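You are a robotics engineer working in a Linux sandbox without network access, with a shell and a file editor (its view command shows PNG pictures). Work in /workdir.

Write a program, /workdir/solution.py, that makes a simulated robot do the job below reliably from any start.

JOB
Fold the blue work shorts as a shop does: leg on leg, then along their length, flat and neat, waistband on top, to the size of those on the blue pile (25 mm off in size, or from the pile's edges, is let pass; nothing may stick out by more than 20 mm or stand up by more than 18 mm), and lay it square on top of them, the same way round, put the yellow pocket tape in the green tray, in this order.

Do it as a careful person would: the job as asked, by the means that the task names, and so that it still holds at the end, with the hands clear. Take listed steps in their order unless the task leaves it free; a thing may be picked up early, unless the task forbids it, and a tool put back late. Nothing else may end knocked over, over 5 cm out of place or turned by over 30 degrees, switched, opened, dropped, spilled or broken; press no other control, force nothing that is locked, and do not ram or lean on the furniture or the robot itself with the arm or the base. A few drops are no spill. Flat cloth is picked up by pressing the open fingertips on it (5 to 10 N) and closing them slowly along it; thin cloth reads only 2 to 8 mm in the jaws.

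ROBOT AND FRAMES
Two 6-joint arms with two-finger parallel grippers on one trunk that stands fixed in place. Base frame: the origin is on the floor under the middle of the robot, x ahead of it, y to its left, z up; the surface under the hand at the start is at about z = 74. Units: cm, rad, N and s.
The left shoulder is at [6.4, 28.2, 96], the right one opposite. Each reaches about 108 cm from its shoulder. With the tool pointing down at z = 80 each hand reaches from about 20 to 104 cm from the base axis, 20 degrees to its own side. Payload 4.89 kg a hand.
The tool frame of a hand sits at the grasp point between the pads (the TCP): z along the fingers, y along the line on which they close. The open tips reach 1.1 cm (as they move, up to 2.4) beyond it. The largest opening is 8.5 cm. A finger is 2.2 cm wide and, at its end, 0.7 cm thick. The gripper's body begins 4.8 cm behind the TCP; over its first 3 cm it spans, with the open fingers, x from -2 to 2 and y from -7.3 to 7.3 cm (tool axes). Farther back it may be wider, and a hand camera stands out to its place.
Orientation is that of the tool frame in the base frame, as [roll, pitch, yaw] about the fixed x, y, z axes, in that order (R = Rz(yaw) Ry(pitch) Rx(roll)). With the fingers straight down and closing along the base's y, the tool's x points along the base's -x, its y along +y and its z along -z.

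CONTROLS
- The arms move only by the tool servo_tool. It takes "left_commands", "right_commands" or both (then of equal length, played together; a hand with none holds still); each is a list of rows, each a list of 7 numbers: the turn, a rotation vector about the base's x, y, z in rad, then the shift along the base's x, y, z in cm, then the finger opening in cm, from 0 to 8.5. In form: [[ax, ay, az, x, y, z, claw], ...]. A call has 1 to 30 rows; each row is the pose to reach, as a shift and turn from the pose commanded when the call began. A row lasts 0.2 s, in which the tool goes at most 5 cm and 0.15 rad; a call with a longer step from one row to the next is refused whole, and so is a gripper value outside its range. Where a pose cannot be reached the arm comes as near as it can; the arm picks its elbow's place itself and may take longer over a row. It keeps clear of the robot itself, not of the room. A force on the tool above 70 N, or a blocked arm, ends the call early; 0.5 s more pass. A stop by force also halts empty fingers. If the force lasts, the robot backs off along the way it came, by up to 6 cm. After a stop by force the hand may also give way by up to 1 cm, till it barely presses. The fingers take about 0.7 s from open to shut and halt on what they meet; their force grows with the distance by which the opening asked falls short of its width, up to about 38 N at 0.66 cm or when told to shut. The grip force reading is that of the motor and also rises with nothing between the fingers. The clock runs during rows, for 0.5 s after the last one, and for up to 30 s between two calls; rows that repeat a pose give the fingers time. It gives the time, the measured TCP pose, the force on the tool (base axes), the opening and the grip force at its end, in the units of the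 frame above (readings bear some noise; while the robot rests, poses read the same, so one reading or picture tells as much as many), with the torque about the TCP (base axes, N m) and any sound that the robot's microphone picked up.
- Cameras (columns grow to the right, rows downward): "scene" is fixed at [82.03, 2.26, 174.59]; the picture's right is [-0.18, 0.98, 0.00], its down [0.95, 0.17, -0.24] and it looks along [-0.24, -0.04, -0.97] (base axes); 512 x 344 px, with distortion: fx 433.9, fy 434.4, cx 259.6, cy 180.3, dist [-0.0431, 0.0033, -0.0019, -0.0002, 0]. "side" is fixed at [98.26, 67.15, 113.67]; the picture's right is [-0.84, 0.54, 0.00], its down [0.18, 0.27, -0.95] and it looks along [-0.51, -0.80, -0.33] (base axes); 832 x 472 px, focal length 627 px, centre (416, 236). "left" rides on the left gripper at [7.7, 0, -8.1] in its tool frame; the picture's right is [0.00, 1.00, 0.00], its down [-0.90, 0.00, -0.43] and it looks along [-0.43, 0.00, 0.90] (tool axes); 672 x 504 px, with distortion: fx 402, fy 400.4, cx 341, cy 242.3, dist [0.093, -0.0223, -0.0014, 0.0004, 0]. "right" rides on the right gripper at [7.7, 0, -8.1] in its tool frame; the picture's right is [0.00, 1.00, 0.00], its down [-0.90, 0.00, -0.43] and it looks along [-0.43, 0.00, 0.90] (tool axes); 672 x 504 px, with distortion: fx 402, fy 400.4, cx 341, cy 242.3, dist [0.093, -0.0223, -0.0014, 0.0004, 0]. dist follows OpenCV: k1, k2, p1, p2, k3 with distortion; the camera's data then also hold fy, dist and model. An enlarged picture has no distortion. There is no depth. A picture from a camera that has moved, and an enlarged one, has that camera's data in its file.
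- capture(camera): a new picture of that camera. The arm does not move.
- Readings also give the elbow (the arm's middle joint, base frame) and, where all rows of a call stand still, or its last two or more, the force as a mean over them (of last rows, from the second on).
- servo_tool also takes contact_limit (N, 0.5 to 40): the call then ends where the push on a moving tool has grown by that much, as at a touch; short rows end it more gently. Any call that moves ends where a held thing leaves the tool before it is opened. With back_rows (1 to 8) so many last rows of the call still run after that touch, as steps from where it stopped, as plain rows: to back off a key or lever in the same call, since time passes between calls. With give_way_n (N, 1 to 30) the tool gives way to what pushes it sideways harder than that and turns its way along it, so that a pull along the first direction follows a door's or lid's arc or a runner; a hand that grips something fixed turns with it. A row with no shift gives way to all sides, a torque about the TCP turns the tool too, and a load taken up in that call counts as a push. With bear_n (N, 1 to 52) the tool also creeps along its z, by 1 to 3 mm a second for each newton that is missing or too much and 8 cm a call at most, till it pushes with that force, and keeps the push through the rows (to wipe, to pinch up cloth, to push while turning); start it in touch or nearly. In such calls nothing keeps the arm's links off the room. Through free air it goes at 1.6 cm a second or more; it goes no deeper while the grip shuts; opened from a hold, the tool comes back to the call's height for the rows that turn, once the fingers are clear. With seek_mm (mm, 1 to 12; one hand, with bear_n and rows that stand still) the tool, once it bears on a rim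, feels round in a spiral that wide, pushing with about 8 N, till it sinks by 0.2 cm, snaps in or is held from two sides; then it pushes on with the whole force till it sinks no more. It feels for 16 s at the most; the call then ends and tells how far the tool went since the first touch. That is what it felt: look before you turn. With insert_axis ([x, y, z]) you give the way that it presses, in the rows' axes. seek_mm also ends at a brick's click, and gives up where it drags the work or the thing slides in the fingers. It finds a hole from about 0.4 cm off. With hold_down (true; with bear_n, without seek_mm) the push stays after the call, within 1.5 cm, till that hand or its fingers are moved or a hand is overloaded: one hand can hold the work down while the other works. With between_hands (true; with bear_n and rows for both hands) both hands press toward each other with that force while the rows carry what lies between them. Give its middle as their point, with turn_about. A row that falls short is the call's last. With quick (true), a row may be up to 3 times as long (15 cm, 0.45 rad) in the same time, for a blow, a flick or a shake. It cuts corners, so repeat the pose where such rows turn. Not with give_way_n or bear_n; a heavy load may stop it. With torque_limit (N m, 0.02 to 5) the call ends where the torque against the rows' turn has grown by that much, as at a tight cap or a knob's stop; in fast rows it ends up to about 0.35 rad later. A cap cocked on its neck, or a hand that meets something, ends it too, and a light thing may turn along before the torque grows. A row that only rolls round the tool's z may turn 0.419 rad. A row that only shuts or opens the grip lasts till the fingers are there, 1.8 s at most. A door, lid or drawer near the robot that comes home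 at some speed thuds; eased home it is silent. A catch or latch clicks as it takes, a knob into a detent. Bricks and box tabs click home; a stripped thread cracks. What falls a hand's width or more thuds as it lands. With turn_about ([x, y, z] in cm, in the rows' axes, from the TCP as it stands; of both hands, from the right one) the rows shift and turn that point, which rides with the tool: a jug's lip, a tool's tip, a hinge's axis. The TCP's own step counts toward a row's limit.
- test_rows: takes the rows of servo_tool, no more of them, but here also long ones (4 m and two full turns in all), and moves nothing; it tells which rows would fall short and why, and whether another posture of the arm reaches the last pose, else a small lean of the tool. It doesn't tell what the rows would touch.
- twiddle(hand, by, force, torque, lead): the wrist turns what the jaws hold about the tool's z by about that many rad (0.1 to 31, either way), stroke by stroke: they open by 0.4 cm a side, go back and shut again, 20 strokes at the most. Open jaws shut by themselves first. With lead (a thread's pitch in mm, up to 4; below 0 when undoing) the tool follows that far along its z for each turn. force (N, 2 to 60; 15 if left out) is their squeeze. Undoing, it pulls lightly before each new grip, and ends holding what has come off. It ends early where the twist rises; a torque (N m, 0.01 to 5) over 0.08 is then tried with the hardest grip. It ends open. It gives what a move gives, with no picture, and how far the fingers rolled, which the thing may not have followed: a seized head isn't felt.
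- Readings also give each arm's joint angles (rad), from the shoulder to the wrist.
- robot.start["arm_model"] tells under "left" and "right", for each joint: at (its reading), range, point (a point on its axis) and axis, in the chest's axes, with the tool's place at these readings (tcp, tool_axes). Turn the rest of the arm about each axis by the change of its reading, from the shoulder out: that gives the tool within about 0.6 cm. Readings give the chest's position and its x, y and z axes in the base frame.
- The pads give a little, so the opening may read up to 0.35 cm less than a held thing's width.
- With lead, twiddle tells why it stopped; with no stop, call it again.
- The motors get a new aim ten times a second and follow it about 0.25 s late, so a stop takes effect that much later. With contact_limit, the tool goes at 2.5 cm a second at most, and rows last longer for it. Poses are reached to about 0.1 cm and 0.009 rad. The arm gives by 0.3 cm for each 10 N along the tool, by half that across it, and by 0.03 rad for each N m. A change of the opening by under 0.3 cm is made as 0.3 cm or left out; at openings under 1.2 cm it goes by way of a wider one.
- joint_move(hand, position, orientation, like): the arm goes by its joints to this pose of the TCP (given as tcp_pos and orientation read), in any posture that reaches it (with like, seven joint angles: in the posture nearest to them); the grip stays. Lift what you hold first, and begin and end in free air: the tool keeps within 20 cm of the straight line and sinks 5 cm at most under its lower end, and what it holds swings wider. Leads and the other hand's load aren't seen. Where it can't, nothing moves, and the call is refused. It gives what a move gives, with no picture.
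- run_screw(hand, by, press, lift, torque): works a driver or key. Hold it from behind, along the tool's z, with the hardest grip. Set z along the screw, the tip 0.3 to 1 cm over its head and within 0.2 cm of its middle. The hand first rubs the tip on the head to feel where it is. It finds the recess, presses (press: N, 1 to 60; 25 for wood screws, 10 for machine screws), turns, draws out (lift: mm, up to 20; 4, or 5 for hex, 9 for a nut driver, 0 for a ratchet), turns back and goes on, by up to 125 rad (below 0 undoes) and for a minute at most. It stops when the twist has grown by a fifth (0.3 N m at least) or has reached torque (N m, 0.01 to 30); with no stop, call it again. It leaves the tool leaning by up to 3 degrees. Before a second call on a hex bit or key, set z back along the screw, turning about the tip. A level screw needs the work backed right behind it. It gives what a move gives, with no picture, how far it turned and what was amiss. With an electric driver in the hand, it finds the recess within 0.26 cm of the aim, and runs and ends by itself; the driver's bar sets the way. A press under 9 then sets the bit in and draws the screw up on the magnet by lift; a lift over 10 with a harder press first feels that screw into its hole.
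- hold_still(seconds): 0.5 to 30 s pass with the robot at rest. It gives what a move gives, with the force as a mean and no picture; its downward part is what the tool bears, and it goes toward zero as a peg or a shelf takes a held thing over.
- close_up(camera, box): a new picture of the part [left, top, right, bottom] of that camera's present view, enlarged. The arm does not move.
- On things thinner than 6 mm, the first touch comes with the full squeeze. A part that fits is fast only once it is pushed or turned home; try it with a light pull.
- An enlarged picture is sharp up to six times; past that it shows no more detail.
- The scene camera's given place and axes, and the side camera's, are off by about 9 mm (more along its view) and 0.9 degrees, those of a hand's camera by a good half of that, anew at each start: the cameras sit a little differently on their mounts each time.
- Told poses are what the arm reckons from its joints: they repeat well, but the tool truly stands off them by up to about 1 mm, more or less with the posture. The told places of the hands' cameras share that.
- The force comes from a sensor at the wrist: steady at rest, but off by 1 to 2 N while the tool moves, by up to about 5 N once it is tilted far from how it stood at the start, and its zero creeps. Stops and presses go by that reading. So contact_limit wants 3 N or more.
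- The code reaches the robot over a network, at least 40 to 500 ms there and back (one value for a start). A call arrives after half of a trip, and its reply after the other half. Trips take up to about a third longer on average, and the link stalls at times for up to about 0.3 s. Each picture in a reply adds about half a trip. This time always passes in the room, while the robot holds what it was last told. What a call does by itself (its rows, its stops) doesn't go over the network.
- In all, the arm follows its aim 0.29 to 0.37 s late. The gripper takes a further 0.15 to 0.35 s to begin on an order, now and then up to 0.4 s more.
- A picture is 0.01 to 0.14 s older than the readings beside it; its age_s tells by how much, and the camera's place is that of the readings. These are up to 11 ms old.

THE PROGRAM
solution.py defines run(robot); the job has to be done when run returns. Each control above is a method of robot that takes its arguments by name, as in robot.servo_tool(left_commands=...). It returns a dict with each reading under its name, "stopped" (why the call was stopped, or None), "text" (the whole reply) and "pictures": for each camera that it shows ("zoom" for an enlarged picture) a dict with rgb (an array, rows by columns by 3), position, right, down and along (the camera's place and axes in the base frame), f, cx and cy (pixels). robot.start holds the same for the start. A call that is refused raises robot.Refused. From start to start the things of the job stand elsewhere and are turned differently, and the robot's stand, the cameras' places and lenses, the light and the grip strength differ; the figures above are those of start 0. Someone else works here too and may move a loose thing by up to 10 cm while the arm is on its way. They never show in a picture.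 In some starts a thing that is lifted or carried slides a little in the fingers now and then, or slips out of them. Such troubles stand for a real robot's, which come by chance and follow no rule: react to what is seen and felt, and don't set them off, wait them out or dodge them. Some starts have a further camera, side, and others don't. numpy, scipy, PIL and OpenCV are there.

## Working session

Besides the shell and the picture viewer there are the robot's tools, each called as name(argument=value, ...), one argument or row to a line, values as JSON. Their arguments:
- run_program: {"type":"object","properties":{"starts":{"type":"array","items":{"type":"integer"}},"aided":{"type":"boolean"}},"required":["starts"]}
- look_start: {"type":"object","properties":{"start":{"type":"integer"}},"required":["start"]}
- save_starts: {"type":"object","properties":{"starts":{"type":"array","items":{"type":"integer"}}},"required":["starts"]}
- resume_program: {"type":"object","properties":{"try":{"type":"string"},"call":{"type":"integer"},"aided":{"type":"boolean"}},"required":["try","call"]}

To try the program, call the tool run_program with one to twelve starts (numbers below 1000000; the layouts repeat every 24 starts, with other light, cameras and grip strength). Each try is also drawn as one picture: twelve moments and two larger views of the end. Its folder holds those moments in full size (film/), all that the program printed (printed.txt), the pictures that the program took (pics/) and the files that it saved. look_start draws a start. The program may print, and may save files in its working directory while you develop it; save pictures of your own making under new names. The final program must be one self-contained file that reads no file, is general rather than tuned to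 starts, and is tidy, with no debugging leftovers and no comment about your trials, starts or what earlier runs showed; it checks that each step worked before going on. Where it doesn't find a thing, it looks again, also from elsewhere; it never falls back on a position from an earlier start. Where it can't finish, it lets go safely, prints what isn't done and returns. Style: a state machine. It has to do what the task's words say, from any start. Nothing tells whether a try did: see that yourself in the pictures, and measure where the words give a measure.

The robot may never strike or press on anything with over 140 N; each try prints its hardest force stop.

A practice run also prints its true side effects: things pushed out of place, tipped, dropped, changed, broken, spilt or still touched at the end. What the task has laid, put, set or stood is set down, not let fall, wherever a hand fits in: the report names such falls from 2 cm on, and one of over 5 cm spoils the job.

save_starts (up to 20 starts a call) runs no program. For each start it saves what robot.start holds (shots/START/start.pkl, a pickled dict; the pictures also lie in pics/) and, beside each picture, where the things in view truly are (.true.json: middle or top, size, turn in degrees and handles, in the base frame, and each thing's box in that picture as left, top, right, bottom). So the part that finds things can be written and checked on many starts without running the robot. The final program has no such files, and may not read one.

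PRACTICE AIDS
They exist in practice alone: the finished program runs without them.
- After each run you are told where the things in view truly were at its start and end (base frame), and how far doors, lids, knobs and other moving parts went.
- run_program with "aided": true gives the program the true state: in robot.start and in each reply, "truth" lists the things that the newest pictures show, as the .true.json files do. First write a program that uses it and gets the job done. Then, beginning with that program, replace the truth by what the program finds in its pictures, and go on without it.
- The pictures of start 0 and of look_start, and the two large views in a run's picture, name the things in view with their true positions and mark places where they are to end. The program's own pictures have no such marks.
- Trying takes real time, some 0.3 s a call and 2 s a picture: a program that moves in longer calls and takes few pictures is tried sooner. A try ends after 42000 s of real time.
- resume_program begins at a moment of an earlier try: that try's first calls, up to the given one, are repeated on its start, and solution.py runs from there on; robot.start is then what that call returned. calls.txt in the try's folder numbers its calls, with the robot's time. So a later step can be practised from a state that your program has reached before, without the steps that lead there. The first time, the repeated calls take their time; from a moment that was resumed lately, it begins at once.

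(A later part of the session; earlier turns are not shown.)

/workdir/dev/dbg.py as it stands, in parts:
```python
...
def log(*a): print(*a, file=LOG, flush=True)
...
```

View /tmp/a.png

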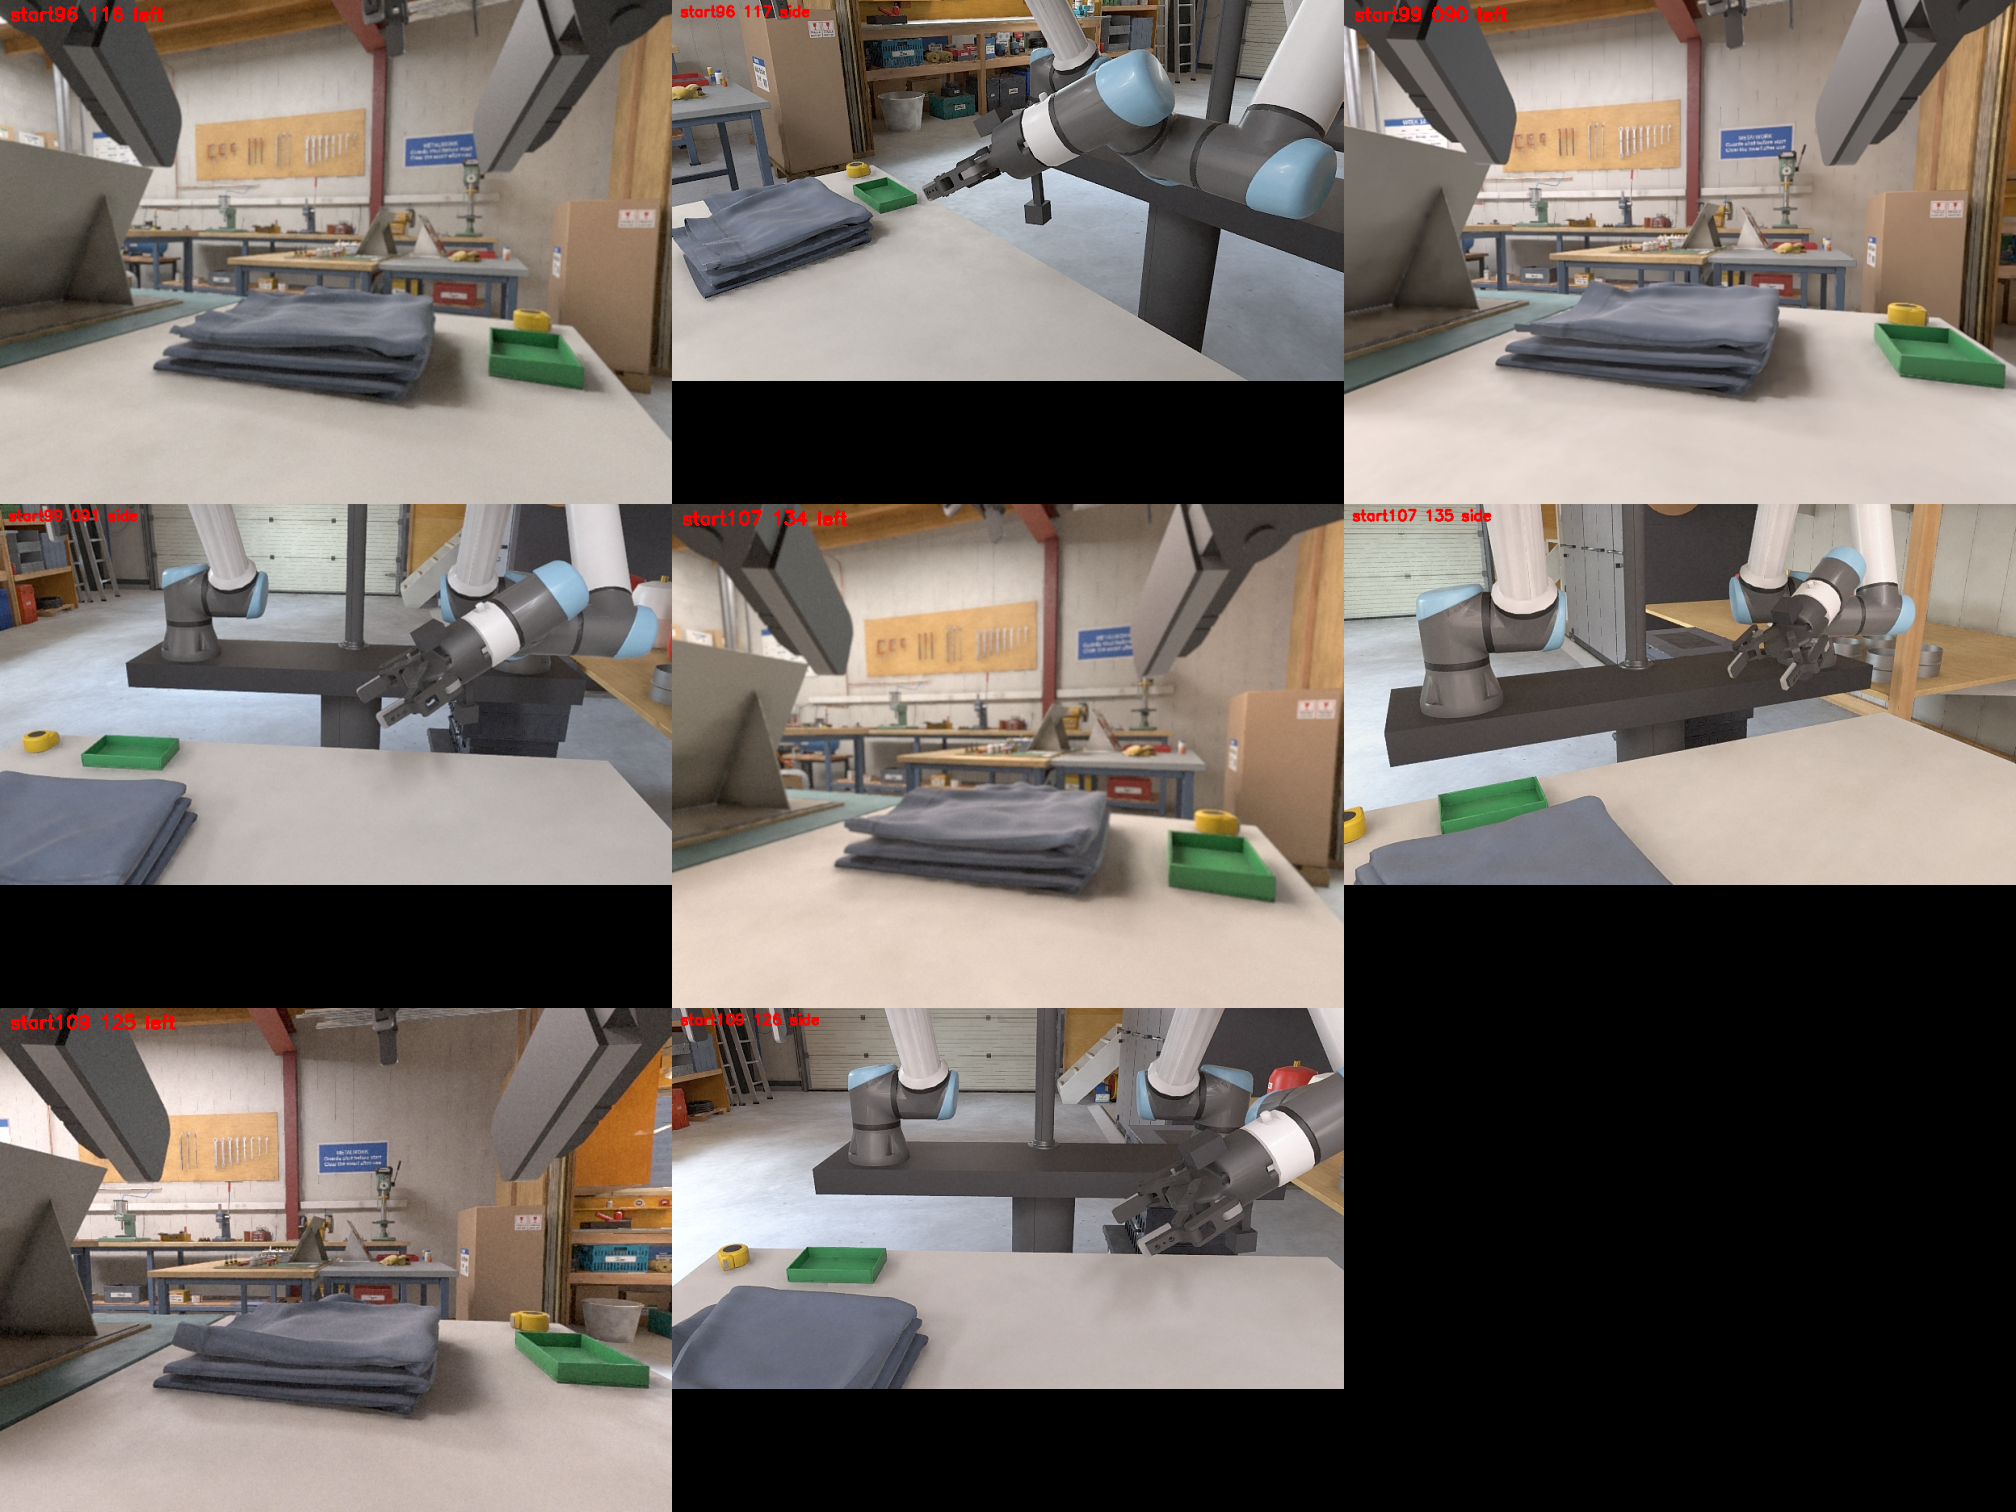

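```bash
cd /workdir/runs; for r in 009_start12 009_start15 011_start29 011_start34 011_start43 012_start36 014_start31; do echo "#### $r"; awk '/== STACK/{f=1} f' $r/log.txt | grep -v capture | sed 's/own .*neck/neck/; s/wall [0-9]* //' | awk '/== (STOW_TAPE|INSPECT|UNSTACK)/{exit} {print}' | cut -c1-170 | head -40; done; grep -n "def pat\|def press" -A22 ../dev/e10.py ../dev/e11.py ../dev/e9.py 2>/dev/null | cut -c1-220 | head -60
```

```text
#### 009_start12
#### 009_start15
#### 011_start29
== STACK
reach 20.0 span 24.197598693818456
  #96 rows 30 t 226.5  L [ 69.6 -20.  107.7] F[ 2.7 -4.5 -2. ] o1.08 R [ 73.2 -44.6 109. ] F[ 0.3  5.  -1.6] o0.72
       neck [80.9, -21.5, 85.8] top 109.3 open 0.09
  #97 rows 1 t 227.5  L [ 69.7 -19.8 107.7] F[ 2.3 -6.7 -2.8] o1.08 R [ 73.2 -44.6 109. ] F[ 0.2  6.7 -1.4] o0.72
       neck [81.0, -21.2, 85.8] top 109.3 open 0.09
hang C [5.3, 4.3, 85.8] W [1.0, 18.5, 85.6] [-1.3, 18.8, 82.3] H [-2.4, 30.1, 92.1] [-7.9, 25.0, 87.2] top 109.3 box [[-9.0, 25.3], [-1.3, 30.1], [5.3, 4.3], [-5.3, 1.2]]
  #99 rows 7 t 230.1  L [ 93.7 -17.5  98.7] F[ 2.3 -5.8 -2.2] o1.08 R [ 97.4 -42.4  99.5] F[-0.1  6.7 -1.1] o0.72
       neck [99.0, -17.9, 77.4] top 99.8 open 0.1
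swing 20.0 12.0 0.3 C [23.5, 2.7, 77.4] W [19.8, 19.3, 77.9] [19.1, 19.0, 77.3] H [20.4, 29.9, 82.0] [14.3, 25.3, 78.2] top 99.8 box [[18.6, 1.1], [13.0, 25.2], [22.1, 29
  #101 rows 18 t 234.7  L [ 69.8 -19.7 107.6] F[ 3.1 -7.7 -3.1] o1.08 R [ 73.2 -44.6 109. ] F[ 0.9  7.9 -1.3] o0.72
       neck [80.2, -20.7, 85.2] top 109.2 open 0.09
  #102 rows 7 t 237.1  L [ 93.8 -17.5  98.7] F[ 1.4 -6.7 -1.8] o1.08 R [ 97.4 -42.4  99.6] F[-0.3  6.1 -1.2] o0.72
       neck [99.4, -17.5, 77.6] top 99.9 open 0.09
swing 20.0 12.0 3.5 C [23.9, 2.4, 77.6] W [21.0, 20.1, 78.3] [21.8, 19.3, 77.5] H [20.3, 30.1, 82.3] [13.6, 25.4, 78.5] top 99.9 box [[16.0, 2.8], [12.6, 25.5], [20.2, 31
  #104 rows 18 t 241.8  L [ 69.8 -19.7 107.6] F[ 2.8 -6.7 -2.8] o1.08 R [ 73.1 -44.7 108.8] F[ 0.5  6.6 -1.1] o0.72
       neck [79.8, -20.6, 85.0] top 109.1 open 0.09
  #105 rows 7 t 244.2  L [ 93.7 -17.5  98.7] F[ 2.2 -6.1 -1.8] o1.08 R [ 97.4 -42.4  99.7] F[-0.1  5.8 -0.3] o0.72
       neck [101.8, -16.8, 77.7] top 100.0 open 0.11
swing 20.0 12.0 7.0 C [26.4, 1.9, 77.7] W [24.0, 20.0, 78.9] [25.3, 19.2, 78.0] H [20.9, 30.3, 82.4] [14.8, 25.2, 78.3] top 100.0 box [[18.6, 1.1], [13.8, 25.3], [22.1, 3
  #107 rows 15 t 248.2  L [ 77.8 -18.9 107.7] F[ 2.6 -7.3 -2.2] o1.08 R [ 81.1 -43.9 108.8] F[ 0.3  6.8 -0.8] o0.72
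       neck [88.5, -19.3, 85.3] top 109.1 open 0.1
  #108 rows 7 t 250.5  L [ 93.7 -17.5  98.6] F[ 2.2 -5.2 -1.6] o1.08 R [ 97.4 -42.5  99.6] F[-0.2  6.1 -0.8] o0.72
       neck [102.2, -16.5, 77.7] top 99.9 open 0.1
swing 20.0 8.0 2.0 C [26.8, 1.7, 77.7] W [24.9, 20.1, 79.1] [26.3, 19.3, 78.1] H [22.0, 30.3, 82.5] [16.4, 25.1, 77.8] top 99.9 box [[18.6, 1.1], [19.0, 30.4], [23.1, 30.
  #110 rows 18 t 255.1  L [ 67.8 -19.9 107.6] F[ 3.  -7.6 -2.3] o1.08 R [ 71.2 -44.8 108.8] F[ 0.3  6.5 -1.2] o0.72
       neck [77.8, -20.4, 85.0] top 109.1 open 0.09
  #111 rows 7 t 257.6  L [ 93.7 -17.5  98.7] F[ 1.3 -5.1 -1.3] o1.08 R [ 97.5 -42.4  99.7] F[-0.1  5.1 -1. ] o0.72
       neck [98.2, -18.2, 77.3] top 100.0 open 0.11
swing 20.0 13.0 2.0 C [22.7, 3.0, 77.3] W [19.4, 19.6, 78.1] [18.9, 19.2, 77.4] H [19.9, 30.1, 82.2] [13.3, 25.6, 78.6] top 100.0 box [[12.1, 25.3], [20.2, 31.3], [22.5, 
  #113 rows 9 t 260.4  L [ 76.3 -20.   80. ] F[ 0.5 -1.7  1.1] o1.03 R [ 78.6 -44.5  80.1] F[ 3.6 -0.4  0. ] o0.72
       neck [96.7, -17.7, 78.1] top 84.3 open 0.23
down C [21.2, 2.3, 78.1] W [19.3, 20.3, 78.5] [18.8, 19.2, 77.7] H [15.8, 30.0, 78.3] [12.6, 26.8, 77.8] top 84.3 box [[0.9, 1.3], [1.1, 28.9], [16.7, 30.5], [21.2, 2.3]]
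  #115 rows 7 t 264.2  L [ 72.7 -20.4  83.2] F[ 1.   0.5 -0.5] o2.56 R [ 74.9 -44.8  83.2] F[ 3.2 -1.9 -0.7] o2.59
       neck [96.7, -17.7, 77.9] top 84.1 open 0.24
released C [21.2, 2.3, 77.9] W [19.3, 20.2, 78.5] [18.8, 19.2, 77.7] H [15.9, 30.0, 78.4] [12.6, 26.8, 77.8] top 84.1 box [[0.2, 1.4], [1.3, 29.5], [16.8, 30.5], [21.2, 2
== CHECK_STACK
  #116 rows 8 t 266.8  L [74.1  8.2 92.6] F[ 1.1  0.6 -0.2] o8.47 R [ 84.6 -30.9 107.7] F[ 0.1 -0.1 -0.5] o8.52
       neck [96.7, -17.7, 78.0] top 84.1 open 0.24
[{'name': 'blue work shorts', 'centre': [86.8, -30.9, 79.3], 'corners': [[75.7, -18.8, 78.4], [79.5, -46.7, 78.0], [95.0, -46.2, 78.6], [96.7, -17.7, 78.0]], 'top_z': 84.
#### 011_start34
== STACK
reach 17.0 span 22.512287507153918
  #60 rows 27 t 138.6  L [ 63.6 -23.2 107.7] F[-0.5 -2.3  0.6] o0.68 R [ 62.4 -46.5 109.2] F[-0.1  2.5 -1. ] o0.65
       neck [72.5, -27.5, 85.8] top 109.2 open 0.09
hang C [0.5, 5.1, 85.8] W [-3.0, 18.4, 85.3] [-5.2, 15.0, 81.8] H [-7.4, 28.7, 90.2] [-9.8, 27.6, 87.5] top 109.2 box [[-11.2, 28.0], [-6.9, 29.7], [1.2, 4.2], [-7.7, -0.
  #62 rows 7 t 141.1  L [ 87.5 -26.4  98.5] F[-1.5 -2.1  1.5] o0.68 R [ 86.1 -49.8  99.6] F[ 0.2  1.9 -0.7] o0.65
       neck [92.0, -29.8, 77.6] top 99.6 open 0.1
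swing 17.0 12.0 0.3 C [20.1, 4.7, 77.6] W [15.6, 18.8, 77.4] [15.0, 14.9, 77.3] H [17.3, 28.5, 80.5] [14.1, 27.6, 77.7] top 99.6 box [[12.7, 28.1], [18.0, 29.3], [21.3, 2
  #64 rows 18 t 145.6  L [ 63.5 -23.1 107.6] F[-0.4 -2.5  1.2] o0.68 R [ 62.4 -46.6 109.1] F[ 0.1  2.8 -1.2] o0.65
       neck [72.7, -27.3, 85.6] top 109.1 open 0.09
  #65 rows 7 t 148.0  L [ 87.5 -26.4  98.5] F[-0.4 -1.6  2.2] o0.68 R [ 86.2 -49.9  99.6] F[ 0.3  2.5 -1.1] o0.65
       neck [92.5, -28.6, 77.5] top 99.6 open 0.09
swing 17.0 12.0 3.5 C [20.4, 3.5, 77.5] W [16.0, 18.7, 77.3] [17.7, 15.2, 77.3] H [18.1, 28.2, 80.5] [14.6, 27.5, 77.7] top 99.6 box [[13.1, 28.1], [18.6, 29.1], [21.4, 1
  #67 rows 17 t 152.3  L [ 63.6 -23.1 107.6] F[-0.1 -2.2  1.1] o0.68 R [ 62.4 -46.5 109.1] F[-0.1  2.  -2. ] o0.65
       neck [73.1, -27.2, 85.6] top 109.1 open 0.09
  #68 rows 7 t 154.7  L [ 87.5 -26.4  98.5] F[-0.9 -2.5  1.7] o0.68 R [ 86.1 -49.9  99.6] F[-0.2  1.7 -1. ] o0.65
       neck [95.6, -27.4, 77.9] top 99.7 open 0.1
swing 17.0 12.0 7.0 C [23.3, 1.9, 77.9] W [19.5, 19.6, 77.5] [21.8, 15.9, 77.7] H [18.3, 28.5, 80.7] [15.2, 27.7, 77.7] top 99.7 box [[13.4, 28.1], [18.6, 29.4], [23.8, 1
  #70 rows 15 t 158.6  L [ 71.5 -24.1 107.6] F[ 0.3 -3.4  0.7] o0.68 R [ 70.2 -47.7 109.1] F[ 0.1  2.5 -1.6] o0.65
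       neck [81.0, -28.0, 85.5] top 109.1 open 0.09
  #71 rows 7 t 160.8  L [ 87.6 -26.5  98.5] F[-0.7 -2.   1.4] o0.68 R [ 86.2 -49.9  99.7] F[-0.4  2.1 -1. ] o0.65
       neck [96.3, -27.7, 78.1] top 99.7 open 0.1
swing 17.0 8.0 2.0 C [24.1, 2.1, 78.1] W [20.3, 19.8, 77.5] [22.5, 15.9, 77.6] H [17.7, 29.0, 80.8] [14.9, 28.0, 77.8] top 99.7 box [[13.2, 28.1], [18.0, 29.8], [24.4, 1.
  #73 rows 19 t 165.6  L [ 59.6 -22.5 107.6] F[-0.9 -1.8  1.4] o0.68 R [ 58.4 -46.  109. ] F[ 0.3  2.  -1.6] o0.65
       neck [69.2, -26.2, 85.5] top 109.1 open 0.09
  #74 rows 7 t 168.0  L [ 87.5 -26.4  98.5] F[-0.4 -1.7  1.5] o0.68 R [ 86.2 -49.8  99.6] F[-0.5  1.  -1.5] o0.65
       neck [90.9, -29.1, 77.5] top 99.7 open 0.11
swing 17.0 14.0 2.0 C [18.9, 4.2, 77.5] W [15.8, 19.1, 77.4] [13.3, 15.2, 77.3] H [15.6, 29.0, 80.7] [12.7, 27.8, 78.0] top 99.7 box [[11.3, 28.2], [17.7, 28.9], [20.3, 1
  #76 rows 10 t 170.9  L [ 72.9 -25.3  80.1] F[-0.8  0.4  4.2] o0.68 R [ 69.9 -47.6  80.2] F[-0.3  0.5 -0.5] o0.65
       neck [90.6, -28.6, 77.7] top 83.7 open 0.21
down C [18.5, 3.8, 77.7] W [15.6, 19.1, 77.3] [13.2, 14.9, 77.3] H [15.8, 28.6, 78.1] [12.6, 27.8, 78.1] top 83.7 box [[0.5, 26.7], [15.8, 28.6], [19.3, 1.5], [1.1, 0.2]]
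  #78 rows 7 t 173.7  L [ 69.2 -24.7  83.2] F[0.  0.  2.1] o2.65 R [ 66.2 -47.2  83.2] F[-0.1 -0.2 -1.1] o2.55
       neck [90.6, -28.5, 77.7] top 83.7 open 0.22
released C [18.5, 3.7, 77.7] W [15.6, 19.1, 77.3] [13.2, 14.8, 77.3] H [15.8, 28.5, 78.0] [12.6, 27.8, 78.1] top 83.7 box [[-0.2, 26.8], [15.2, 29.2], [19.0, 1.1], [1.0, 
== CHECK_STACK
  #79 rows 6 t 175.6  L [ 69.2 -24.7  88. ] F[-0.1  0.8  1.7] o2.65 R [ 66.2 -47.1  88. ] F[-0.2  0.  -1.5] o2.55
       neck [90.6, -28.5, 77.7] top 83.7 open 0.22
  #80 rows 9 t 178.2  L [77.5  2.8 92.6] F[-2.2 -1.5  2.2] o8.53 R [ 80.8 -38.7 107.8] F[-0.3  0.7 -0.5] o8.53
       neck [90.6, -28.5, 77.7] top 83.7 open 0.22
[{'name': 'blue work shorts', 'centre': [80.6, -37.1, 79.7], 'corners': [[68.9, -48.9, 79.1], [83.8, -53.4, 80.2], [91.4, -26.0, 79.0], [73.7, -22.6, 78.6]], 'top_z': 83.
#### 011_start43
== STACK
reach 16.0 span 23.137348054644367
  #53 rows 26 t 128.2  L [ 65.7 -17.6 107.8] F[-2.4 -6.  -4.4] o0.73 R [ 61.  -40.9 109.1] F[ 0.2  2.2 -1. ] o0.76
       neck [73.8, -19.9, 85.0] top 109.3 open 0.09
hang C [-1.5, 2.3, 85.0] W [-3.6, 19.7, 85.3] [-6.6, 13.9, 80.7] H [-8.2, 29.0, 90.4] [-11.5, 27.8, 86.6] top 109.3 box [[-12.4, 28.4], [-6.6, 28.8], [-1.3, 0.7], [-8.6, 
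  #55 rows 7 t 131.1  L [ 88.8 -24.2  98.6] F[-2.4 -5.8 -3.3] o0.73 R [ 84.2 -47.6  99.6] F[-0.1  2.1 -0.7] o0.76
       neck [91.6, -24.7, 77.4] top 99.8 open 0.11
swing 16.0 12.0 0.3 C [16.9, 2.0, 77.4] W [15.6, 20.1, 77.3] [15.9, 14.2, 77.3] H [15.1, 29.1, 80.9] [11.5, 28.2, 77.6] top 99.8 box [[10.3, 28.4], [17.4, 28.8], [17.6, 0
  #57 rows 18 t 135.9  L [ 65.6 -17.5 107.7] F[-2.  -6.6 -4.2] o0.73 R [ 61.1 -40.9 109.1] F[ 0.3  1.2 -0.8] o0.76
       neck [74.5, -20.5, 84.9] top 109.3 open 0.09
  #58 rows 7 t 138.4  L [ 88.8 -24.3  98.6] F[-2.4 -5.4 -3.4] o0.73 R [ 84.1 -47.6  99.7] F[ 0.   1.2 -0.6] o0.76
       neck [93.7, -25.5, 77.7] top 99.9 open 0.1
swing 16.0 12.0 3.5 C [19.1, 2.2, 77.7] W [16.7, 20.2, 77.3] [19.4, 14.6, 77.6] H [14.9, 29.2, 81.1] [11.4, 28.1, 77.6] top 99.9 box [[10.1, 28.2], [17.3, 28.9], [19.2, 0
  #60 rows 18 t 143.2  L [ 65.6 -17.5 107.7] F[-2.  -6.  -4.4] o0.73 R [ 61.1 -40.9 109.1] F[ 0.2  1.  -1.2] o0.76
       neck [74.1, -20.5, 84.7] top 109.3 open 0.09
  #61 rows 7 t 145.7  L [ 88.8 -24.3  98.5] F[-2.  -4.9 -3. ] o0.73 R [ 84.1 -47.5  99.6] F[-0.3  0.4 -0.7] o0.76
       neck [96.9, -26.7, 78.0] top 99.8 open 0.11
swing 16.0 12.0 7.0 C [22.5, 2.5, 78.0] W [19.4, 20.3, 77.4] [22.5, 15.0, 78.0] H [14.7, 29.2, 81.0] [11.1, 28.0, 77.6] top 99.8 box [[9.8, 28.0], [17.2, 29.0], [22.8, 0.
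  #63 rows 14 t 149.8  L [ 73.3 -19.7 107.8] F[-2.  -6.3 -4.2] o0.73 R [ 68.8 -43.1 109.1] F[ 0.   1.5 -0.9] o0.76
       neck [81.0, -22.3, 84.5] top 109.3 open 0.09
  #64 rows 7 t 152.1  L [ 88.8 -24.2  98.6] F[-2.5 -4.6 -3.5] o0.73 R [ 84.1 -47.5  99.6] F[ 0.1  1.  -0.6] o0.76
       neck [98.2, -27.4, 78.1] top 99.9 open 0.11
swing 16.0 8.0 2.0 C [24.0, 2.8, 78.1] W [20.8, 20.6, 77.5] [23.9, 15.1, 78.0] H [15.0, 29.2, 81.0] [11.7, 28.0, 77.6] top 99.9 box [[10.5, 27.9], [17.3, 29.1], [24.2, 1.
  #66 rows 19 t 157.3  L [ 61.7 -16.5 107.7] F[-2.3 -5.6 -4.2] o0.73 R [ 57.2 -39.8 109.1] F[ 0.2  0.3 -1.2] o0.76
       neck [70.0, -19.3, 84.5] top 109.3 open 0.09
  #67 rows 7 t 159.9  L [ 88.8 -24.3  98.6] F[-2.  -5.4 -2.9] o0.73 R [ 84.1 -47.6  99.7] F[-0.1  0.9 -0.9] o0.76
       neck [90.5, -24.5, 77.3] top 99.9 open 0.11
swing 16.0 14.0 2.0 C [15.8, 2.1, 77.3] W [16.5, 20.1, 77.3] [13.6, 14.0, 77.3] H [15.8, 29.1, 81.1] [13.2, 28.2, 77.4] top 99.9 box [[12.0, 28.7], [17.4, 29.0], [17.6, 1
  #69 rows 9 t 162.9  L [ 75.8 -21.1  80.1] F[-2.6 -3.7 -0.3] o0.73 R [ 69.3 -43.3  80. ] F[ 3.2  2.7 -0.8] o0.73
       neck [88.8, -23.9, 78.4] top 82.7 open 0.18
down C [14.0, 2.0, 78.4] W [16.6, 20.4, 77.7] [13.3, 14.3, 77.4] H [13.3, 27.2, 77.9] [12.7, 29.0, 77.4] top 82.7 box [[0.5, 28.0], [15.2, 26.8], [13.3, 0.5], [1.4, 0.7]]
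  #71 rows 7 t 166.2  L [ 72.2 -20.   83.2] F[-1.9 -3.1 -2.9] o2.64 R [ 65.7 -42.4  83.1] F[ 2.3  1.5 -1.2] o2.64
       neck [88.9, -23.9, 78.2] top 82.9 open 0.18
released C [14.1, 2.0, 78.2] W [16.6, 20.4, 77.7] [13.3, 14.3, 77.4] H [13.5, 27.1, 77.8] [12.7, 29.0, 77.4] top 82.9 box [[0.3, 27.9], [14.8, 27.2], [13.4, 0.6], [1.5, 0
== CHECK_STACK
  #72 rows 8 t 169.2  L [ 74.2 -15.6  88.8] F[-1.6 -4.1 -1.9] o3.56 R [ 68.4 -41.2  91.3] F[ 1.4  1.7 -1.1] o3.56
       neck [88.9, -23.9, 78.2] top 82.9 open 0.18
  #73 rows 6 t 171.5  L [84.1  6.2 92.5] F[ 1.2 -3.7  0.7] o8.51 R [ 81.5 -35.9 107.9] F[-0.8 -0.4  0.3] o8.51
       neck [88.9, -23.9, 78.2] top 82.9 open 0.18
[{'name': 'blue work shorts', 'centre': [80.1, -33.7, 79.3], 'corners': [[68.5, -45.0, 78.5], [82.6, -48.3, 77.4], [88.6, -22.4, 78.3], [77.2, -19.0, 78.9]], 'top_z': 82.
#### 012_start36
#### 014_start31
== STACK
  #108 rows 28 t 214.6  L [ 66.4 -21.9 109.3] F[ 0.8  0.7 -1.1] o0.72 R [ 56.  -40.8 109.4] F[ 1.6  0.6 -2.3] o0.69
       neck [71.7, -25.5, 82.6] top 109.5 open 0.1
  #109 rows 6 t 216.6  L [ 67.7 -22.8  87.3] F[0.5 1.6 1. ] o0.72 R [ 57.  -41.7  87.4] F[ 2.3 -0.2 -1. ] o0.69
       neck [65.2, -22.3, 77.5] top 87.5 open 0.14
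  #110 rows 6 t 218.5  L [ 56.  -14.7  80.1] F[2.  1.7 3.5] o0.72 R [ 43.8 -32.7  80. ] F[ 3.5 -1.9 -0.1] o0.69
       neck [65.1, -22.2, 77.4] top 81.8 open 0.23
  #111 rows 7 t 221.3  L [ 52.9 -12.6  83.2] F[2.2 2.5 0.4] o2.64 R [ 40.8 -30.5  83.2] F[ 2.9 -0.8 -1.9] o2.61
       neck [65.2, -22.2, 77.4] top 81.8 open 0.23
on pile C [12.5, 3.9, 77.4] W [20.5, 20.9, 77.4] [15.3, 20.5, 78.1] H [19.8, 28.1, 78.4] [16.1, 24.8, 77.4] top 81.8 box [[0.9, 0.6], [0.2, 26.5], [19.8, 28.1], [19.1, 1.
== CHECK_STACK
  #112 rows 9 t 223.9  L [ 44.  46. 116.] F[-0.7  0.1  0.1] o8.52 R [ 63.9 -32.4 113.7] F[-1.4 -0.8  0.5] o8.49
       neck [65.2, -22.2, 77.4] top 81.8 open 0.23
== PRESS
  #114 rows 30 t 230.8  R [ 54.1 -41.4  80.2] F[-0.3  0.8  8.5] o4.59
       neck [65.2, -22.2, 77.4] top 81.9 open 0.23
  #115 rows 30 t 237.5  R [ 71.2 -25.8  83.3] F[-1.6  0.2  0.1] o4.44
       neck [64.6, -21.8, 77.4] top 84.6 open 0.22
  #116 rows 18 t 241.9  R [ 69.  -38.8  83.5] F[-0.1  0.1 -0.7] o4.44
       neck [64.9, -21.9, 77.4] top 82.5 open 0.23
on pile C [12.1, 3.8, 77.4] W [28.2, 12.5, 76.9] [16.5, 19.4, 78.0] H [20.2, 27.1, 78.6] [16.0, 23.9, 77.3] top 82.5 box [[1.2, -0.2], [9.6, 27.8], [20.2, 27.1], [18.4, -
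== CHECK_STACK
  #117 rows 5 t 243.6  L [ 44.   46.1 116. ] F[ 0.1  0.  -0.5] o8.52 R [ 63.9 -32.5 116.8] F[-1.2 -0.9  0. ] o8.49
       neck [64.9, -21.9, 77.4] top 82.5 open 0.23
truth [{'name': 'blue work shorts', 'centre': [61.6, -28.8, 78.9], 'corners': [[58.2, -12.5, 78.5], [49.3, -40.3, 78.8], [58.5, -45.7, 78.6], [73.4, -20.7, 78.0]], 'top_z
  #119 rows 6 t 246.0  L [68.5 13.8 95.9] F[0.6 1.1 1.1] o8.52
       neck [64.9, -21.9, 77.4] top 82.5 open 0.23
  #120 rows 2 t 247.3  L [72.5  8.5 92.6] F[0.8 0.8 1.2] o8.52
       neck [64.9, -21.9, 77.4] top 82.5 open 0.23
../dev/e11.py:11:    def pat(s, hand, xy, yaw, force, height, frame, rows=5):
../dev/e11.py-12-        b, hands = s.body, s.hands
../dev/e11.py-13-        p = first(hands.pinch_options(hand, xy, yaw, 30, height=height, opening=0.5))
../dev/e11.py-14-        if not p: return log('no pat', xy)
../dev/e11.py-15-        pose = p.pose._replace(grip=0.0); move = b.move()
../dev/e11.py-16-        if dist(b.pos(hand)[:2], xy) > 12: hands.travel({hand: hands.above(hand, pose, 5.0)}, move)
../dev/e11.py-17-        move.to({hand: hands.above(hand, pose, 3.0)}).to({hand: pose}, step=2.5).run()
../dev/e11.py-18-        b.move().wait([hand], rows).run(bear_n=force); z = hands.tips()[hand][2]
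../dev/e11.py-19-        b.move().shift([hand], 5.5 * UP).run(); log('pat', frame.local(xy), force, 'tip z %.2f' % z, s.own(frame))
../dev/e11.py-20-    def views(s):
../dev/e11.py-21-        P = s.scene.pile
../dev/e11.py-22-        s.hands.look({'right': s.body.viewpoint('right', P.place((13.0, 15.0)), 44.0), 'left': gaze(at(P.place((-2.0, -36.0)), TABLE_Z + 16.0), at(P.place((12.0, 10.0)), PILE_TOP))}); s.snap('side')
../dev/e11.py-23-    def swing_poses(s, reach, span, way, roll, lead):
../dev/e11.py-24-        P = s.scene.pile; near = s.over_pile(2.5, 19.0, span, roll, lead); paths = {}
../dev/e11.py-25-        for h, p in near.items():
../dev/e11.py-26-            paths[h] = s.body.arm[h].leaning_path([p.tip + at((reach - 2.5 + a) * P.a, z - 19.0) for a, z in [*way, (0, 30), (0, 8)]], p.rot, 0.8)
../dev/e11.py-27-        return [dict(zip(HANDS, ps)) for ps in zip(*paths.values())][:-2] if all(paths.values()) else None
../dev/e11.py-28-    def experiment(s):
../dev/e11.py-29-        b, hands = s.body, s.hands
../dev/e11.py-30-        restore(s, *R36); s.doubled = Frame([95.0, 30.0], 5.0); s.where = s.doubled.place((-23.0, 14.0))
../dev/e11.py-31-        print(s.step(State.CHECK_LEGS)); P = s.scene.pile; D = s.doubled
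../dev/e11.py-32-        s.tag('creases')
../dev/e11.py-33-        def side(): hands.look({'right': gaze(at((72.0, -26.0), TABLE_Z + 17.0), at((86.0, 8.0), TABLE_Z))})
```

```bash
cd /workdir/runs; grep -h "^pat\|^== \|^on pile\|^released\|^doubled" 012_start36/log.txt | cut -c1-190; for r in 009_start12 009_start13 009_start15 009_start17; do echo $r; grep -h "^pat" $r/log.txt | cut -c1-190 | head -14; done
```

```text
== CHECK_LEGS
doubled [94.3 29.4] 3.7772314033587313 C [-0.2, 0.3, 75.0] W [-0.7, 19.1, 77.2] [-1.2, 17.7, 75.4] H [-46.4, 28.8, 74.1] [-47.2, 28.5, 76.2] top 77.6 box [[-46.6, 3.0], [-46.3, 29.8], [-0.7,
== creases
pat [-1.5 17.8] 8.0 tip z 74.65 C [-0.2, 0.2, 75.0] W [-0.3, 19.2, 75.6] [-1.1, 17.4, 74.4] H [-46.4, 28.8, 74.1] [-47.2, 28.5, 76.1] top 77.6 box [[-46.6, 3.0], [-46.3, 29.8], [-0.3, 19.2],
pat [-1.5 17.8] 25.0 tip z 74.53 C [-0.2, 0.2, 75.0] W [0.0, 19.3, 75.6] [-0.9, 17.5, 74.3] H [-46.4, 28.8, 74.1] [-47.2, 28.5, 76.1] top 77.6 box [[-46.6, 3.0], [-46.3, 29.8], [0.0, 19.3], 
pat [-3.7 17.5] 15.0 tip z 74.49 C [-0.2, 0.2, 75.0] W [0.1, 19.3, 75.7] [-0.8, 17.5, 74.3] H [-46.4, 28.8, 74.1] [-47.2, 28.5, 76.1] top 77.6 box [[-46.6, 3.0], [-46.3, 29.8], [0.1, 19.3], 
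pat [-45.4  27.4] 15.0 tip z 74.36 C [-0.2, 0.2, 75.0] W [0.1, 19.3, 75.7] [-0.8, 17.5, 74.3] H [-46.4, 28.7, 74.1] [-47.1, 29.6, 75.6] top 77.3 box [[-46.6, 3.0], [-47.1, 29.6], [0.1, 19.3]
== FOLD
== swings
released C [27.0, 0.3, 79.7] W [26.9, 19.0, 79.6] [28.4, 16.6, 78.0] H [19.9, 29.2, 79.5] [19.0, 30.4, 77.3] top 80.1 box [[0.3, 27.9], [19.0, 30.4], [27.2, -0.1], [0.8, 0.9]]
== end
pat [24.5  2.5] 15.0 tip z 77.82 C [27.1, 0.2, 79.5] W [26.9, 19.1, 79.6] [28.4, 16.6, 78.0] H [19.9, 29.2, 79.5] [19.0, 30.4, 77.3] top 80.1 box [[0.3, 27.9], [19.0, 30.4], [27.3, -0.2], [0
pat [24.5 17. ] 15.0 tip z 77.72 C [27.1, 0.2, 79.5] W [26.9, 19.1, 79.1] [28.4, 16.6, 77.7] H [19.9, 29.2, 79.5] [19.0, 30.4, 77.3] top 80.1 box [[0.3, 27.9], [19.0, 30.4], [27.3, -0.2], [0
pat [1.5 2.8] 15.0 tip z 77.93 C [27.1, 0.2, 79.5] W [26.9, 19.1, 79.2] [28.4, 16.6, 77.7] H [19.9, 29.2, 79.5] [19.0, 30.4, 77.3] top 80.1 box [[0.3, 27.9], [19.0, 30.4], [27.3, -0.2], [1.1
pat [ 1.5 13. ] 15.0 tip z 78.00 C [27.1, 0.2, 79.5] W [26.9, 19.1, 79.2] [28.4, 16.6, 77.7] H [19.9, 29.2, 79.5] [19.0, 30.4, 77.3] top 80.1 box [[0.2, 27.9], [19.0, 30.4], [27.3, -0.2], [1
pat [ 1.5 24.5] 15.0 tip z 77.78 C [27.1, 0.3, 79.5] W [26.9, 19.1, 79.2] [28.4, 16.6, 77.7] H [19.9, 29.2, 79.5] [19.0, 30.4, 77.3] top 80.1 box [[0.2, 27.9], [19.0, 30.4], [27.3, -0.2], [1
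009_start12
009_start13
009_start15
009_start17
```

```bash
cd /workdir/runs; cat > /tmp/lg.sh <<'EOF'
# usage: lg.sh run from-tag
awk "/== $2/{f=1} f" /workdir/runs/$1/log.txt | grep -v capture | sed 's/own .*neck/neck/; s/wall [0-9]* //' | cut -c1-${3:-200}
EOF
sh /tmp/lg.sh 017_start99 LEG_ON_LEG 230 | head -90
```

```text
== LEG_ON_LEG
  #58 rows 9 t 130.1  L [85.  14.2 76.6] F[-0.3  0.1  0.6] o4.48 R [60.8 13.2 76.7] F[0.1 0.2 0.5] o4.48
       neck [87.1, 15.3, 74.2] top 77.6 open 0.72
  #59 rows 17 t 134.4  L [85.1 14.2 76.8] F[ 0.4 -1.4  5.9] o0.65 R [61.  13.2 76.7] F[2.6 0.6 6.7] o0.57
       neck [87.1, 14.4, 75.2] top 77.3 open 0.69
  #60 rows 2 t 136.2  L [85.  14.2 80.3] F[-2.  -0.4 -0.3] o0.49 R [60.7 13.1 80.2] F[ 1.6 -0.1 -0.1] o0.57
       neck [86.9, 14.5, 78.6] top 79.8 open 0.68
== LAY_DOUBLED
  #61 rows 15 t 140.2  L [ 78.5  14.7 128.8] F[-0.3  0.1 -3. ] o0.49 R [ 65.5  13.5 108.3] F[ 0.8 -0.6 -1.4] o0.53
       neck [81.0, 15.0, 129.5] top 130.0 open 0.11
  #64 rows 19 t 146.1  L [ 57.3 -28.8 130.9] F[-3.5  0.4 -1.6] o0.49 R [ 40.4 -18.6 116.2] F[ 2.3 -1.8 -0.3] o0.53
       neck [59.7, -30.0, 130.6] top 131.4 open 0.12
  #67 rows 23 t 152.6  L [92.1 27.6 77.1] F[-5.6 -3.7  3.7] o0.49 R [66.5 24.7 77.5] F[3.5 0.6 0.1] o0.49
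       neck [94.0, 26.5, 75.7] top 78.3 open 0.46
  #68 rows 7 t 155.2  L [92.  30.7 82.4] F[-0.5 -2.5  3.3] o2.55 R [64.3 26.4 83. ] F[-0.6 -0.3 -2.3] o2.55
       neck [93.9, 27.0, 74.5] top 78.4 open 0.48
doubled [95. 28.] 5.0 C [-1.2, 0.9, 74.5] W [-1.4, 17.7, 77.1] [-1.5, 18.4, 74.7] H [-47.6, 29.3, 74.1] [-47.7, 30.8, 76.6] top 78.4 box [[-46.2, 4.7], [-47.3, 31.2], [-1.8, 18.9], [-1.3, 0.1]] twist {'left': 3.9968028886505635e-1
== CHECK_LEGS
  #69 rows 10 t 156.3  L [92.  34.2 85.1] F[-1.  -2.5  3.3] o2.55 R [64.4 24.9 84. ] F[-0.4 -0.4 -1.3] o2.55
     ! right hand out of reach, approached as far as the arm can: row 1 (row 1: the arm would meet the other arm; short by 2.5 cm and 0.0 rad)
       neck [93.9, 27.0, 74.5] top 78.4 open 0.48
TROUBLE Trouble('an arm fell short')
== trouble
== CHECK_LEGS
  #72 rows 10 t 160.5  L [ 68.7  13.3 117.6] F[0.1 0.7 0.3] o8.51 R [ 77.3 -33.7 117.2] F[0.  0.7 0.6] o8.51
       neck [93.9, 27.0, 74.5] top 78.4 open 0.48
doubled [94.  27.9] 5.311385507919953 C [-0.2, 0.9, 74.5] W [-0.4, 17.7, 77.1] [-0.6, 18.4, 74.7] H [-46.8, 29.0, 74.1] [-46.8, 30.5, 76.6] top 78.4 box [[-45.2, 4.4], [-46.5, 30.9], [-0.9, 18.9], [-0.3, 0.1]] twist {'left': 3.996
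lacks 1.6808485984802246 beyond (2.098449945449829, array([65., -5.])) pile [ 72. -19.] 0.04809498750171315
== FOLD
  #76 rows 10 t 165.5  L [67.5 22.8 76.7] F[-0.2  0.1  0.4] o6.00 R [69.7 -0.2 76.7] F[0.4 0.2 0.7] o6.08
       neck [93.9, 27.0, 74.5] top 78.4 open 0.48
  #77 rows 17 t 169.8  L [67.8 22.8 77. ] F[ 2.  -1.2  7.2] o0.84 R [69.9 -0.1 76.9] F[0.6 0.2 6.8] o0.80
       neck [91.6, 27.3, 75.0] top 78.6 open 0.43
  #78 rows 2 t 171.1  L [67.4 22.9 80.2] F[ 0.5 -2.2 -1. ] o0.76 R [69.6 -0.2 80.2] F[ 0.4  2.1 -0.9] o0.76
       neck [90.1, 27.6, 74.4] top 80.6 open 0.41
== FLING
  #80 rows 30 t 178.8  L [ 86.  -21.6 108.6] F[ 0.4 -3.7 -0.5] o0.72 R [ 88.8 -45.2 109.3] F[-0.4  3.1 -1.4] o0.76
       neck [93.5, -20.5, 84.5] top 109.3 open 0.09
  #81 rows 3 t 180.3  L [ 86.1 -21.6 108.5] F[ 0.1 -4.2 -0.8] o0.72 R [ 88.9 -45.2 109.3] F[-1.   3.1 -1.7] o0.76
       neck [93.4, -20.5, 84.4] top 109.2 open 0.09
  #82 rows 6 t 182.5  L [ 86.9 -21.6  87.7] F[ 0.4 -3.3  1. ] o0.72 R [ 89.8 -45.2  88.4] F[-0.8  2.7 -0.4] o0.76
       neck [106.0, -18.7, 74.1] top 88.5 open 0.22
  #83 rows 5 t 184.4  L [ 79.5 -21.9  82.3] F[ 1.2 -2.   0. ] o0.72 R [ 80.2 -45.4  82.3] F[ 1.   1.  -1.4] o0.76
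       neck [104.9, -19.4, 75.4] top 82.3 open 0.29
on pile C [32.9, 0.4, 75.4] W [33.7, 17.2, 76.8] [33.2, 17.4, 74.6] H [27.6, 27.7, 75.4] [22.5, 29.1, 74.1] top 82.3 box [[7.7, 1.3], [9.7, 29.8], [27.6, 27.7], [33.1, 0.1]]
== STACK
  #85 rows 5 t 186.9  L [ 72.7 -21.9  80.1] F[-0.1 -0.9  2.1] o0.72 R [ 72.6 -45.4  80. ] F[-0.3  0.7 -0.5] o0.76
       neck [98.9, -20.0, 78.1] top 81.5 open 0.31
  #86 rows 7 t 189.4  L [ 69.3 -21.9  84.9] F[-0.2 -0.5  0.3] o2.58 R [ 69.2 -45.5  84.9] F[ 0.2 -0.5 -1.3] o2.55
       neck [98.9, -20.0, 78.0] top 81.4 open 0.31
on pile C [26.9, 1.0, 78.0] W [26.7, 18.0, 80.2] [27.3, 18.3, 78.2] H [21.2, 28.5, 79.4] [19.4, 30.9, 78.4] top 81.4 box [[0.2, 1.0], [0.3, 28.2], [19.4, 30.9], [26.8, 0.6]]
== CHECK_STACK
  #87 rows 10 t 192.4  L [ 44.2  46.  116. ] F[-0.7 -0.3  0.1] o8.51 R [ 78.8 -33.8 113.3] F[ 0.   0.2 -0.3] o8.51
       neck [98.9, -20.0, 78.0] top 81.4 open 0.31
truth [{'name': 'blue work shorts', 'centre': [84.2, -33.0, 78.2], 'corners': [[72.2, -20.0, 78.7], [72.3, -47.2, 79.3], [91.4, -49.9, 78.4], [98.8, -19.6, 78.8]], 'top_z': 81.4, 'own_corners': [[93.2, -47.5, 79.4], [91.4, -49.9, 
  #89 rows 7 t 195.4  L [73.2  6.5 92.5] F[-0.6 -2.6  4.2] o8.51
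       neck [98.9, -20.0, 78.0] top 81.4 open 0.31
== STOW_TAPE
  #92 rows 4 t 198.3  R [ 59.5 -36.9  99.6] F[0.6 0.  0.2] o8.51
       neck [98.9, -20.0, 78.0] top 81.4 open 0.31
  #94 rows 4 t 200.6  R [ 57.3 -56.6  97.7] F[0.9 1.  0.5] o8.51
       neck [98.9, -20.0, 78.0] top 81.4 open 0.31
  #96 rows 8 t 203.9  L [ 43.9  46.  116. ] F[ 0.  -0.3 -0.1] o8.51 R [ 53.5 -54.7  81. ] F[0.2 0.3 0.5] o8.51
       neck [98.9, -20.0, 78.0] top 81.4 open 0.31
  #97 rows 5 t 206.6  R [ 53.5 -54.7  76.5] F[0.1 0.  0.4] o8.51
       neck [98.9, -20.0, 78.0] top 81.4 open 0.31
  #98 rows 1 t 208.3  R [ 53.5 -54.7  76.5] F[-0.2  0.2  1.1] o4.98
       neck [98.9, -20.0, 78.0] top 81.4 open 0.31
  #99 rows 9 t 211.0  R [ 55.4 -36.   80.7] F[ 0.1 -0.3 -1.2] o4.98
       neck [98.9, -20.0, 78.0] top 81.4 open 0.31
  #100 rows 8 t 213.8 stopped in row 8 (right hand): the force on the tool changed by as much as was asked; the commanded pose now l R [ 55.5 -36.   76.9] F[ 0.4  0.8 -0.2] o4.98
       neck [98.9, -20.0, 78.0] top 81.4 open 0.31
  #101 rows 6 t 215.9  R [ 55.5 -36.   83. ] F[ 0.  -0.1 -0.5] o6.35
       neck [98.9, -20.0, 78.0] top 81.4 open 0.31
== CHECK_TAPE
  #102 rows 4 t 217.6  R [ 59.7 -36.7  97.8] F[0.2 0.2 0.4] o8.51
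       neck [98.9, -20.0, 78.0] top 81.4 open 0.31
```

```bash
cd /workdir/dev; cat s1.py; python3 s1.py 017_start96,017_start99,017_start101 INSPECT,CHECK_LEGS; grep -h "^area" ../runs/017_start{96,99,101}/log.txt | sed 's/array//g; s/\([0-9]\.[0-9]\)[0-9]*/\1/g' | cut -c1-200
```

```text
"""INSPECT views of a run, in order, with truth marks"""
from r12 import *
def insp(run,tags=('INSPECT',),px=4.6,half=(36,46)):
    ims=[]; sc=scene_of(run); c=(sc.table.middle[0]-5,sc.table.middle[1]+22) if abs(sc.table.yaw)<20 else (80,8)
    for g in groups(run):
        if g[0]['tag'] in tags:
            ps=[p for p in g if p['camera'] in HANDS]
            if not ps: continue
            if g[0]['tag']=='CHECK_LEGS': ps=ps[:1]
            im=zoom(ps,c,half,74.7,px,2.5)
            cv2.putText(im,'%s %s #%d'%(run[4:],g[0]['tag'][:5],g[0]['n']),(30,im.shape[0]-8),0,0.5,(0,255,255),1); ims.append(im)
    return ims
if __name__=='__main__':
    ims=[]
    for r in sys.argv[1].split(','): ims+=insp(r,sys.argv[2].split(',') if len(sys.argv)>2 else ('INSPECT',))[1:]
    cv2.imwrite('/tmp/a.png',mont(ims,4,470))
area 528.1 seam None lay None
area 1507.3 seam (([88.2,  6.3]), -13.5, ([59.5, 13.2]), 29.5, [[-6.6, -3.3, 3.1], [-7.8, -0.4, 2.9]], 'band', 3.2) lay (([55.,  8.]), 0.0, [([55. , 31.2]), ([ 55. , -15.3])], 4.7)
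area 1528.3 seam (([98.2, 10.6]), 14.0, ([61. ,  1.3]), 38.3, [[-10.9, -9.4, -8.6], [-10.9, -13.7, -12.5]], 'band', 5.3) lay (([55., 16.]), 0.0, [([55. , 39.8]), ([55. , -7.6])], -0.7)
area 1647.0 seam (([93.7, 14.8]), -1.3, ([65.9, 15.4]), 27.7, [[-1.0, -0.7, -0.3], [0.3, 0.2, 1.2]], 'band', 4.0) lay (([55., 16.]), 0.0, [([55., 45.]), ([ 55., -13.])], 10.0)
area 1724.8 seam (([93.9, 12. ]), -3.0, ([65.3, 13.5]), 28.5, [[-0.6, -0.1, 0.6], [-1.1, 0.1, 1.6]], 'band', 4.3) lay (([55., 16.]), 0.0, [([55., 45.]), ([ 55.1, -13. ])], 9.6)
area 537.0 seam None lay None
area 1478.3 seam (([85.1, 14.3]), -3.9, ([56.3, 16.4]), 28.9, [[-7.6, -3.5, 3.2], [-10.9, 0.6, 4.6]], 'band', 5.3) lay (([51.,  8.]), 0.0, [([51. , 33.4]), ([ 51. , -17.3])], 5.5)
area 1736.5 seam (([86.7, 14.6]), 2.4, ([57.5, 13.3]), 29.2, [[-0.2, 1.1, 2.0], [-1.0, 0.7, 1.9]], 'band', 5.0) lay (([49., 12.]), 0.0, [([49.1, 41.1]), ([ 49., -17.])], 8.3)
area 547.6 seam None lay None
area 1455.6 seam (([91.2,  8.5]), -7.4, ([64.8, 12. ]), 26.5, [[-10.9, 2.0, 5.2], [-0.8, 1.7, 4.4]], 'band', 3.8) lay (([61., 10.]), -0.5, [([61.3, 30. ]), ([ 60.9, -10. ])], 3.8)
area 1446.2 seam (([100.7,  -4.5]), 0.0, ([62.5, -4.5]), 38.2, [[-10.9, -2.1, 0.5], [-10.9, -14.8, -15.3]], 'band', 5.3) lay (([61., 14.]), -0.5, [([61.3, 42.7]), ([ 60.8, -14.6])], 0.2)
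area 1734.1 seam (([101.3,  17.6]), 3.5, ([72.7, 15.9]), 28.7, [[-0.4, -0.5, -0.2], [-0.2, 1.2, 2.1]], 'band', 5.4) lay (([61., 14.]), -0.5, [([61.3, 43. ]), ([ 60.8, -15. ])], 11.0)
area 979.1 seam (([101.3,  17.6]), 3.5, ([72.7, 15.9]), 28.7, [[-10.9, -14.8, -16.1], [-10.9, -8.7, -8.2]], 'band', 5.3) lay None
area 1177.5 seam (([80.6, 10. ]), -4.1, ([58.3, 11.7]), 22.3, [[-10.9, 3.8, -0.9], [5.5, 0.3, -15.2]], 'band', 5.3) lay (([61., 14.]), -0.5, [([61.2, 31.8]), ([61. , -3.6])], -2.0)
area 1336.6 seam (([95.4, 12.4]), -45.1, ([78.7, 29.2]), 23.7, [[-10.9, -14.8, -17.0], [8.7, 11.2, 7.4]], 'band', 5.3) lay (([61., 14.]), -0.5, [([61.2, 36.9]), ([60.9, -8.9])], -3.2)
```

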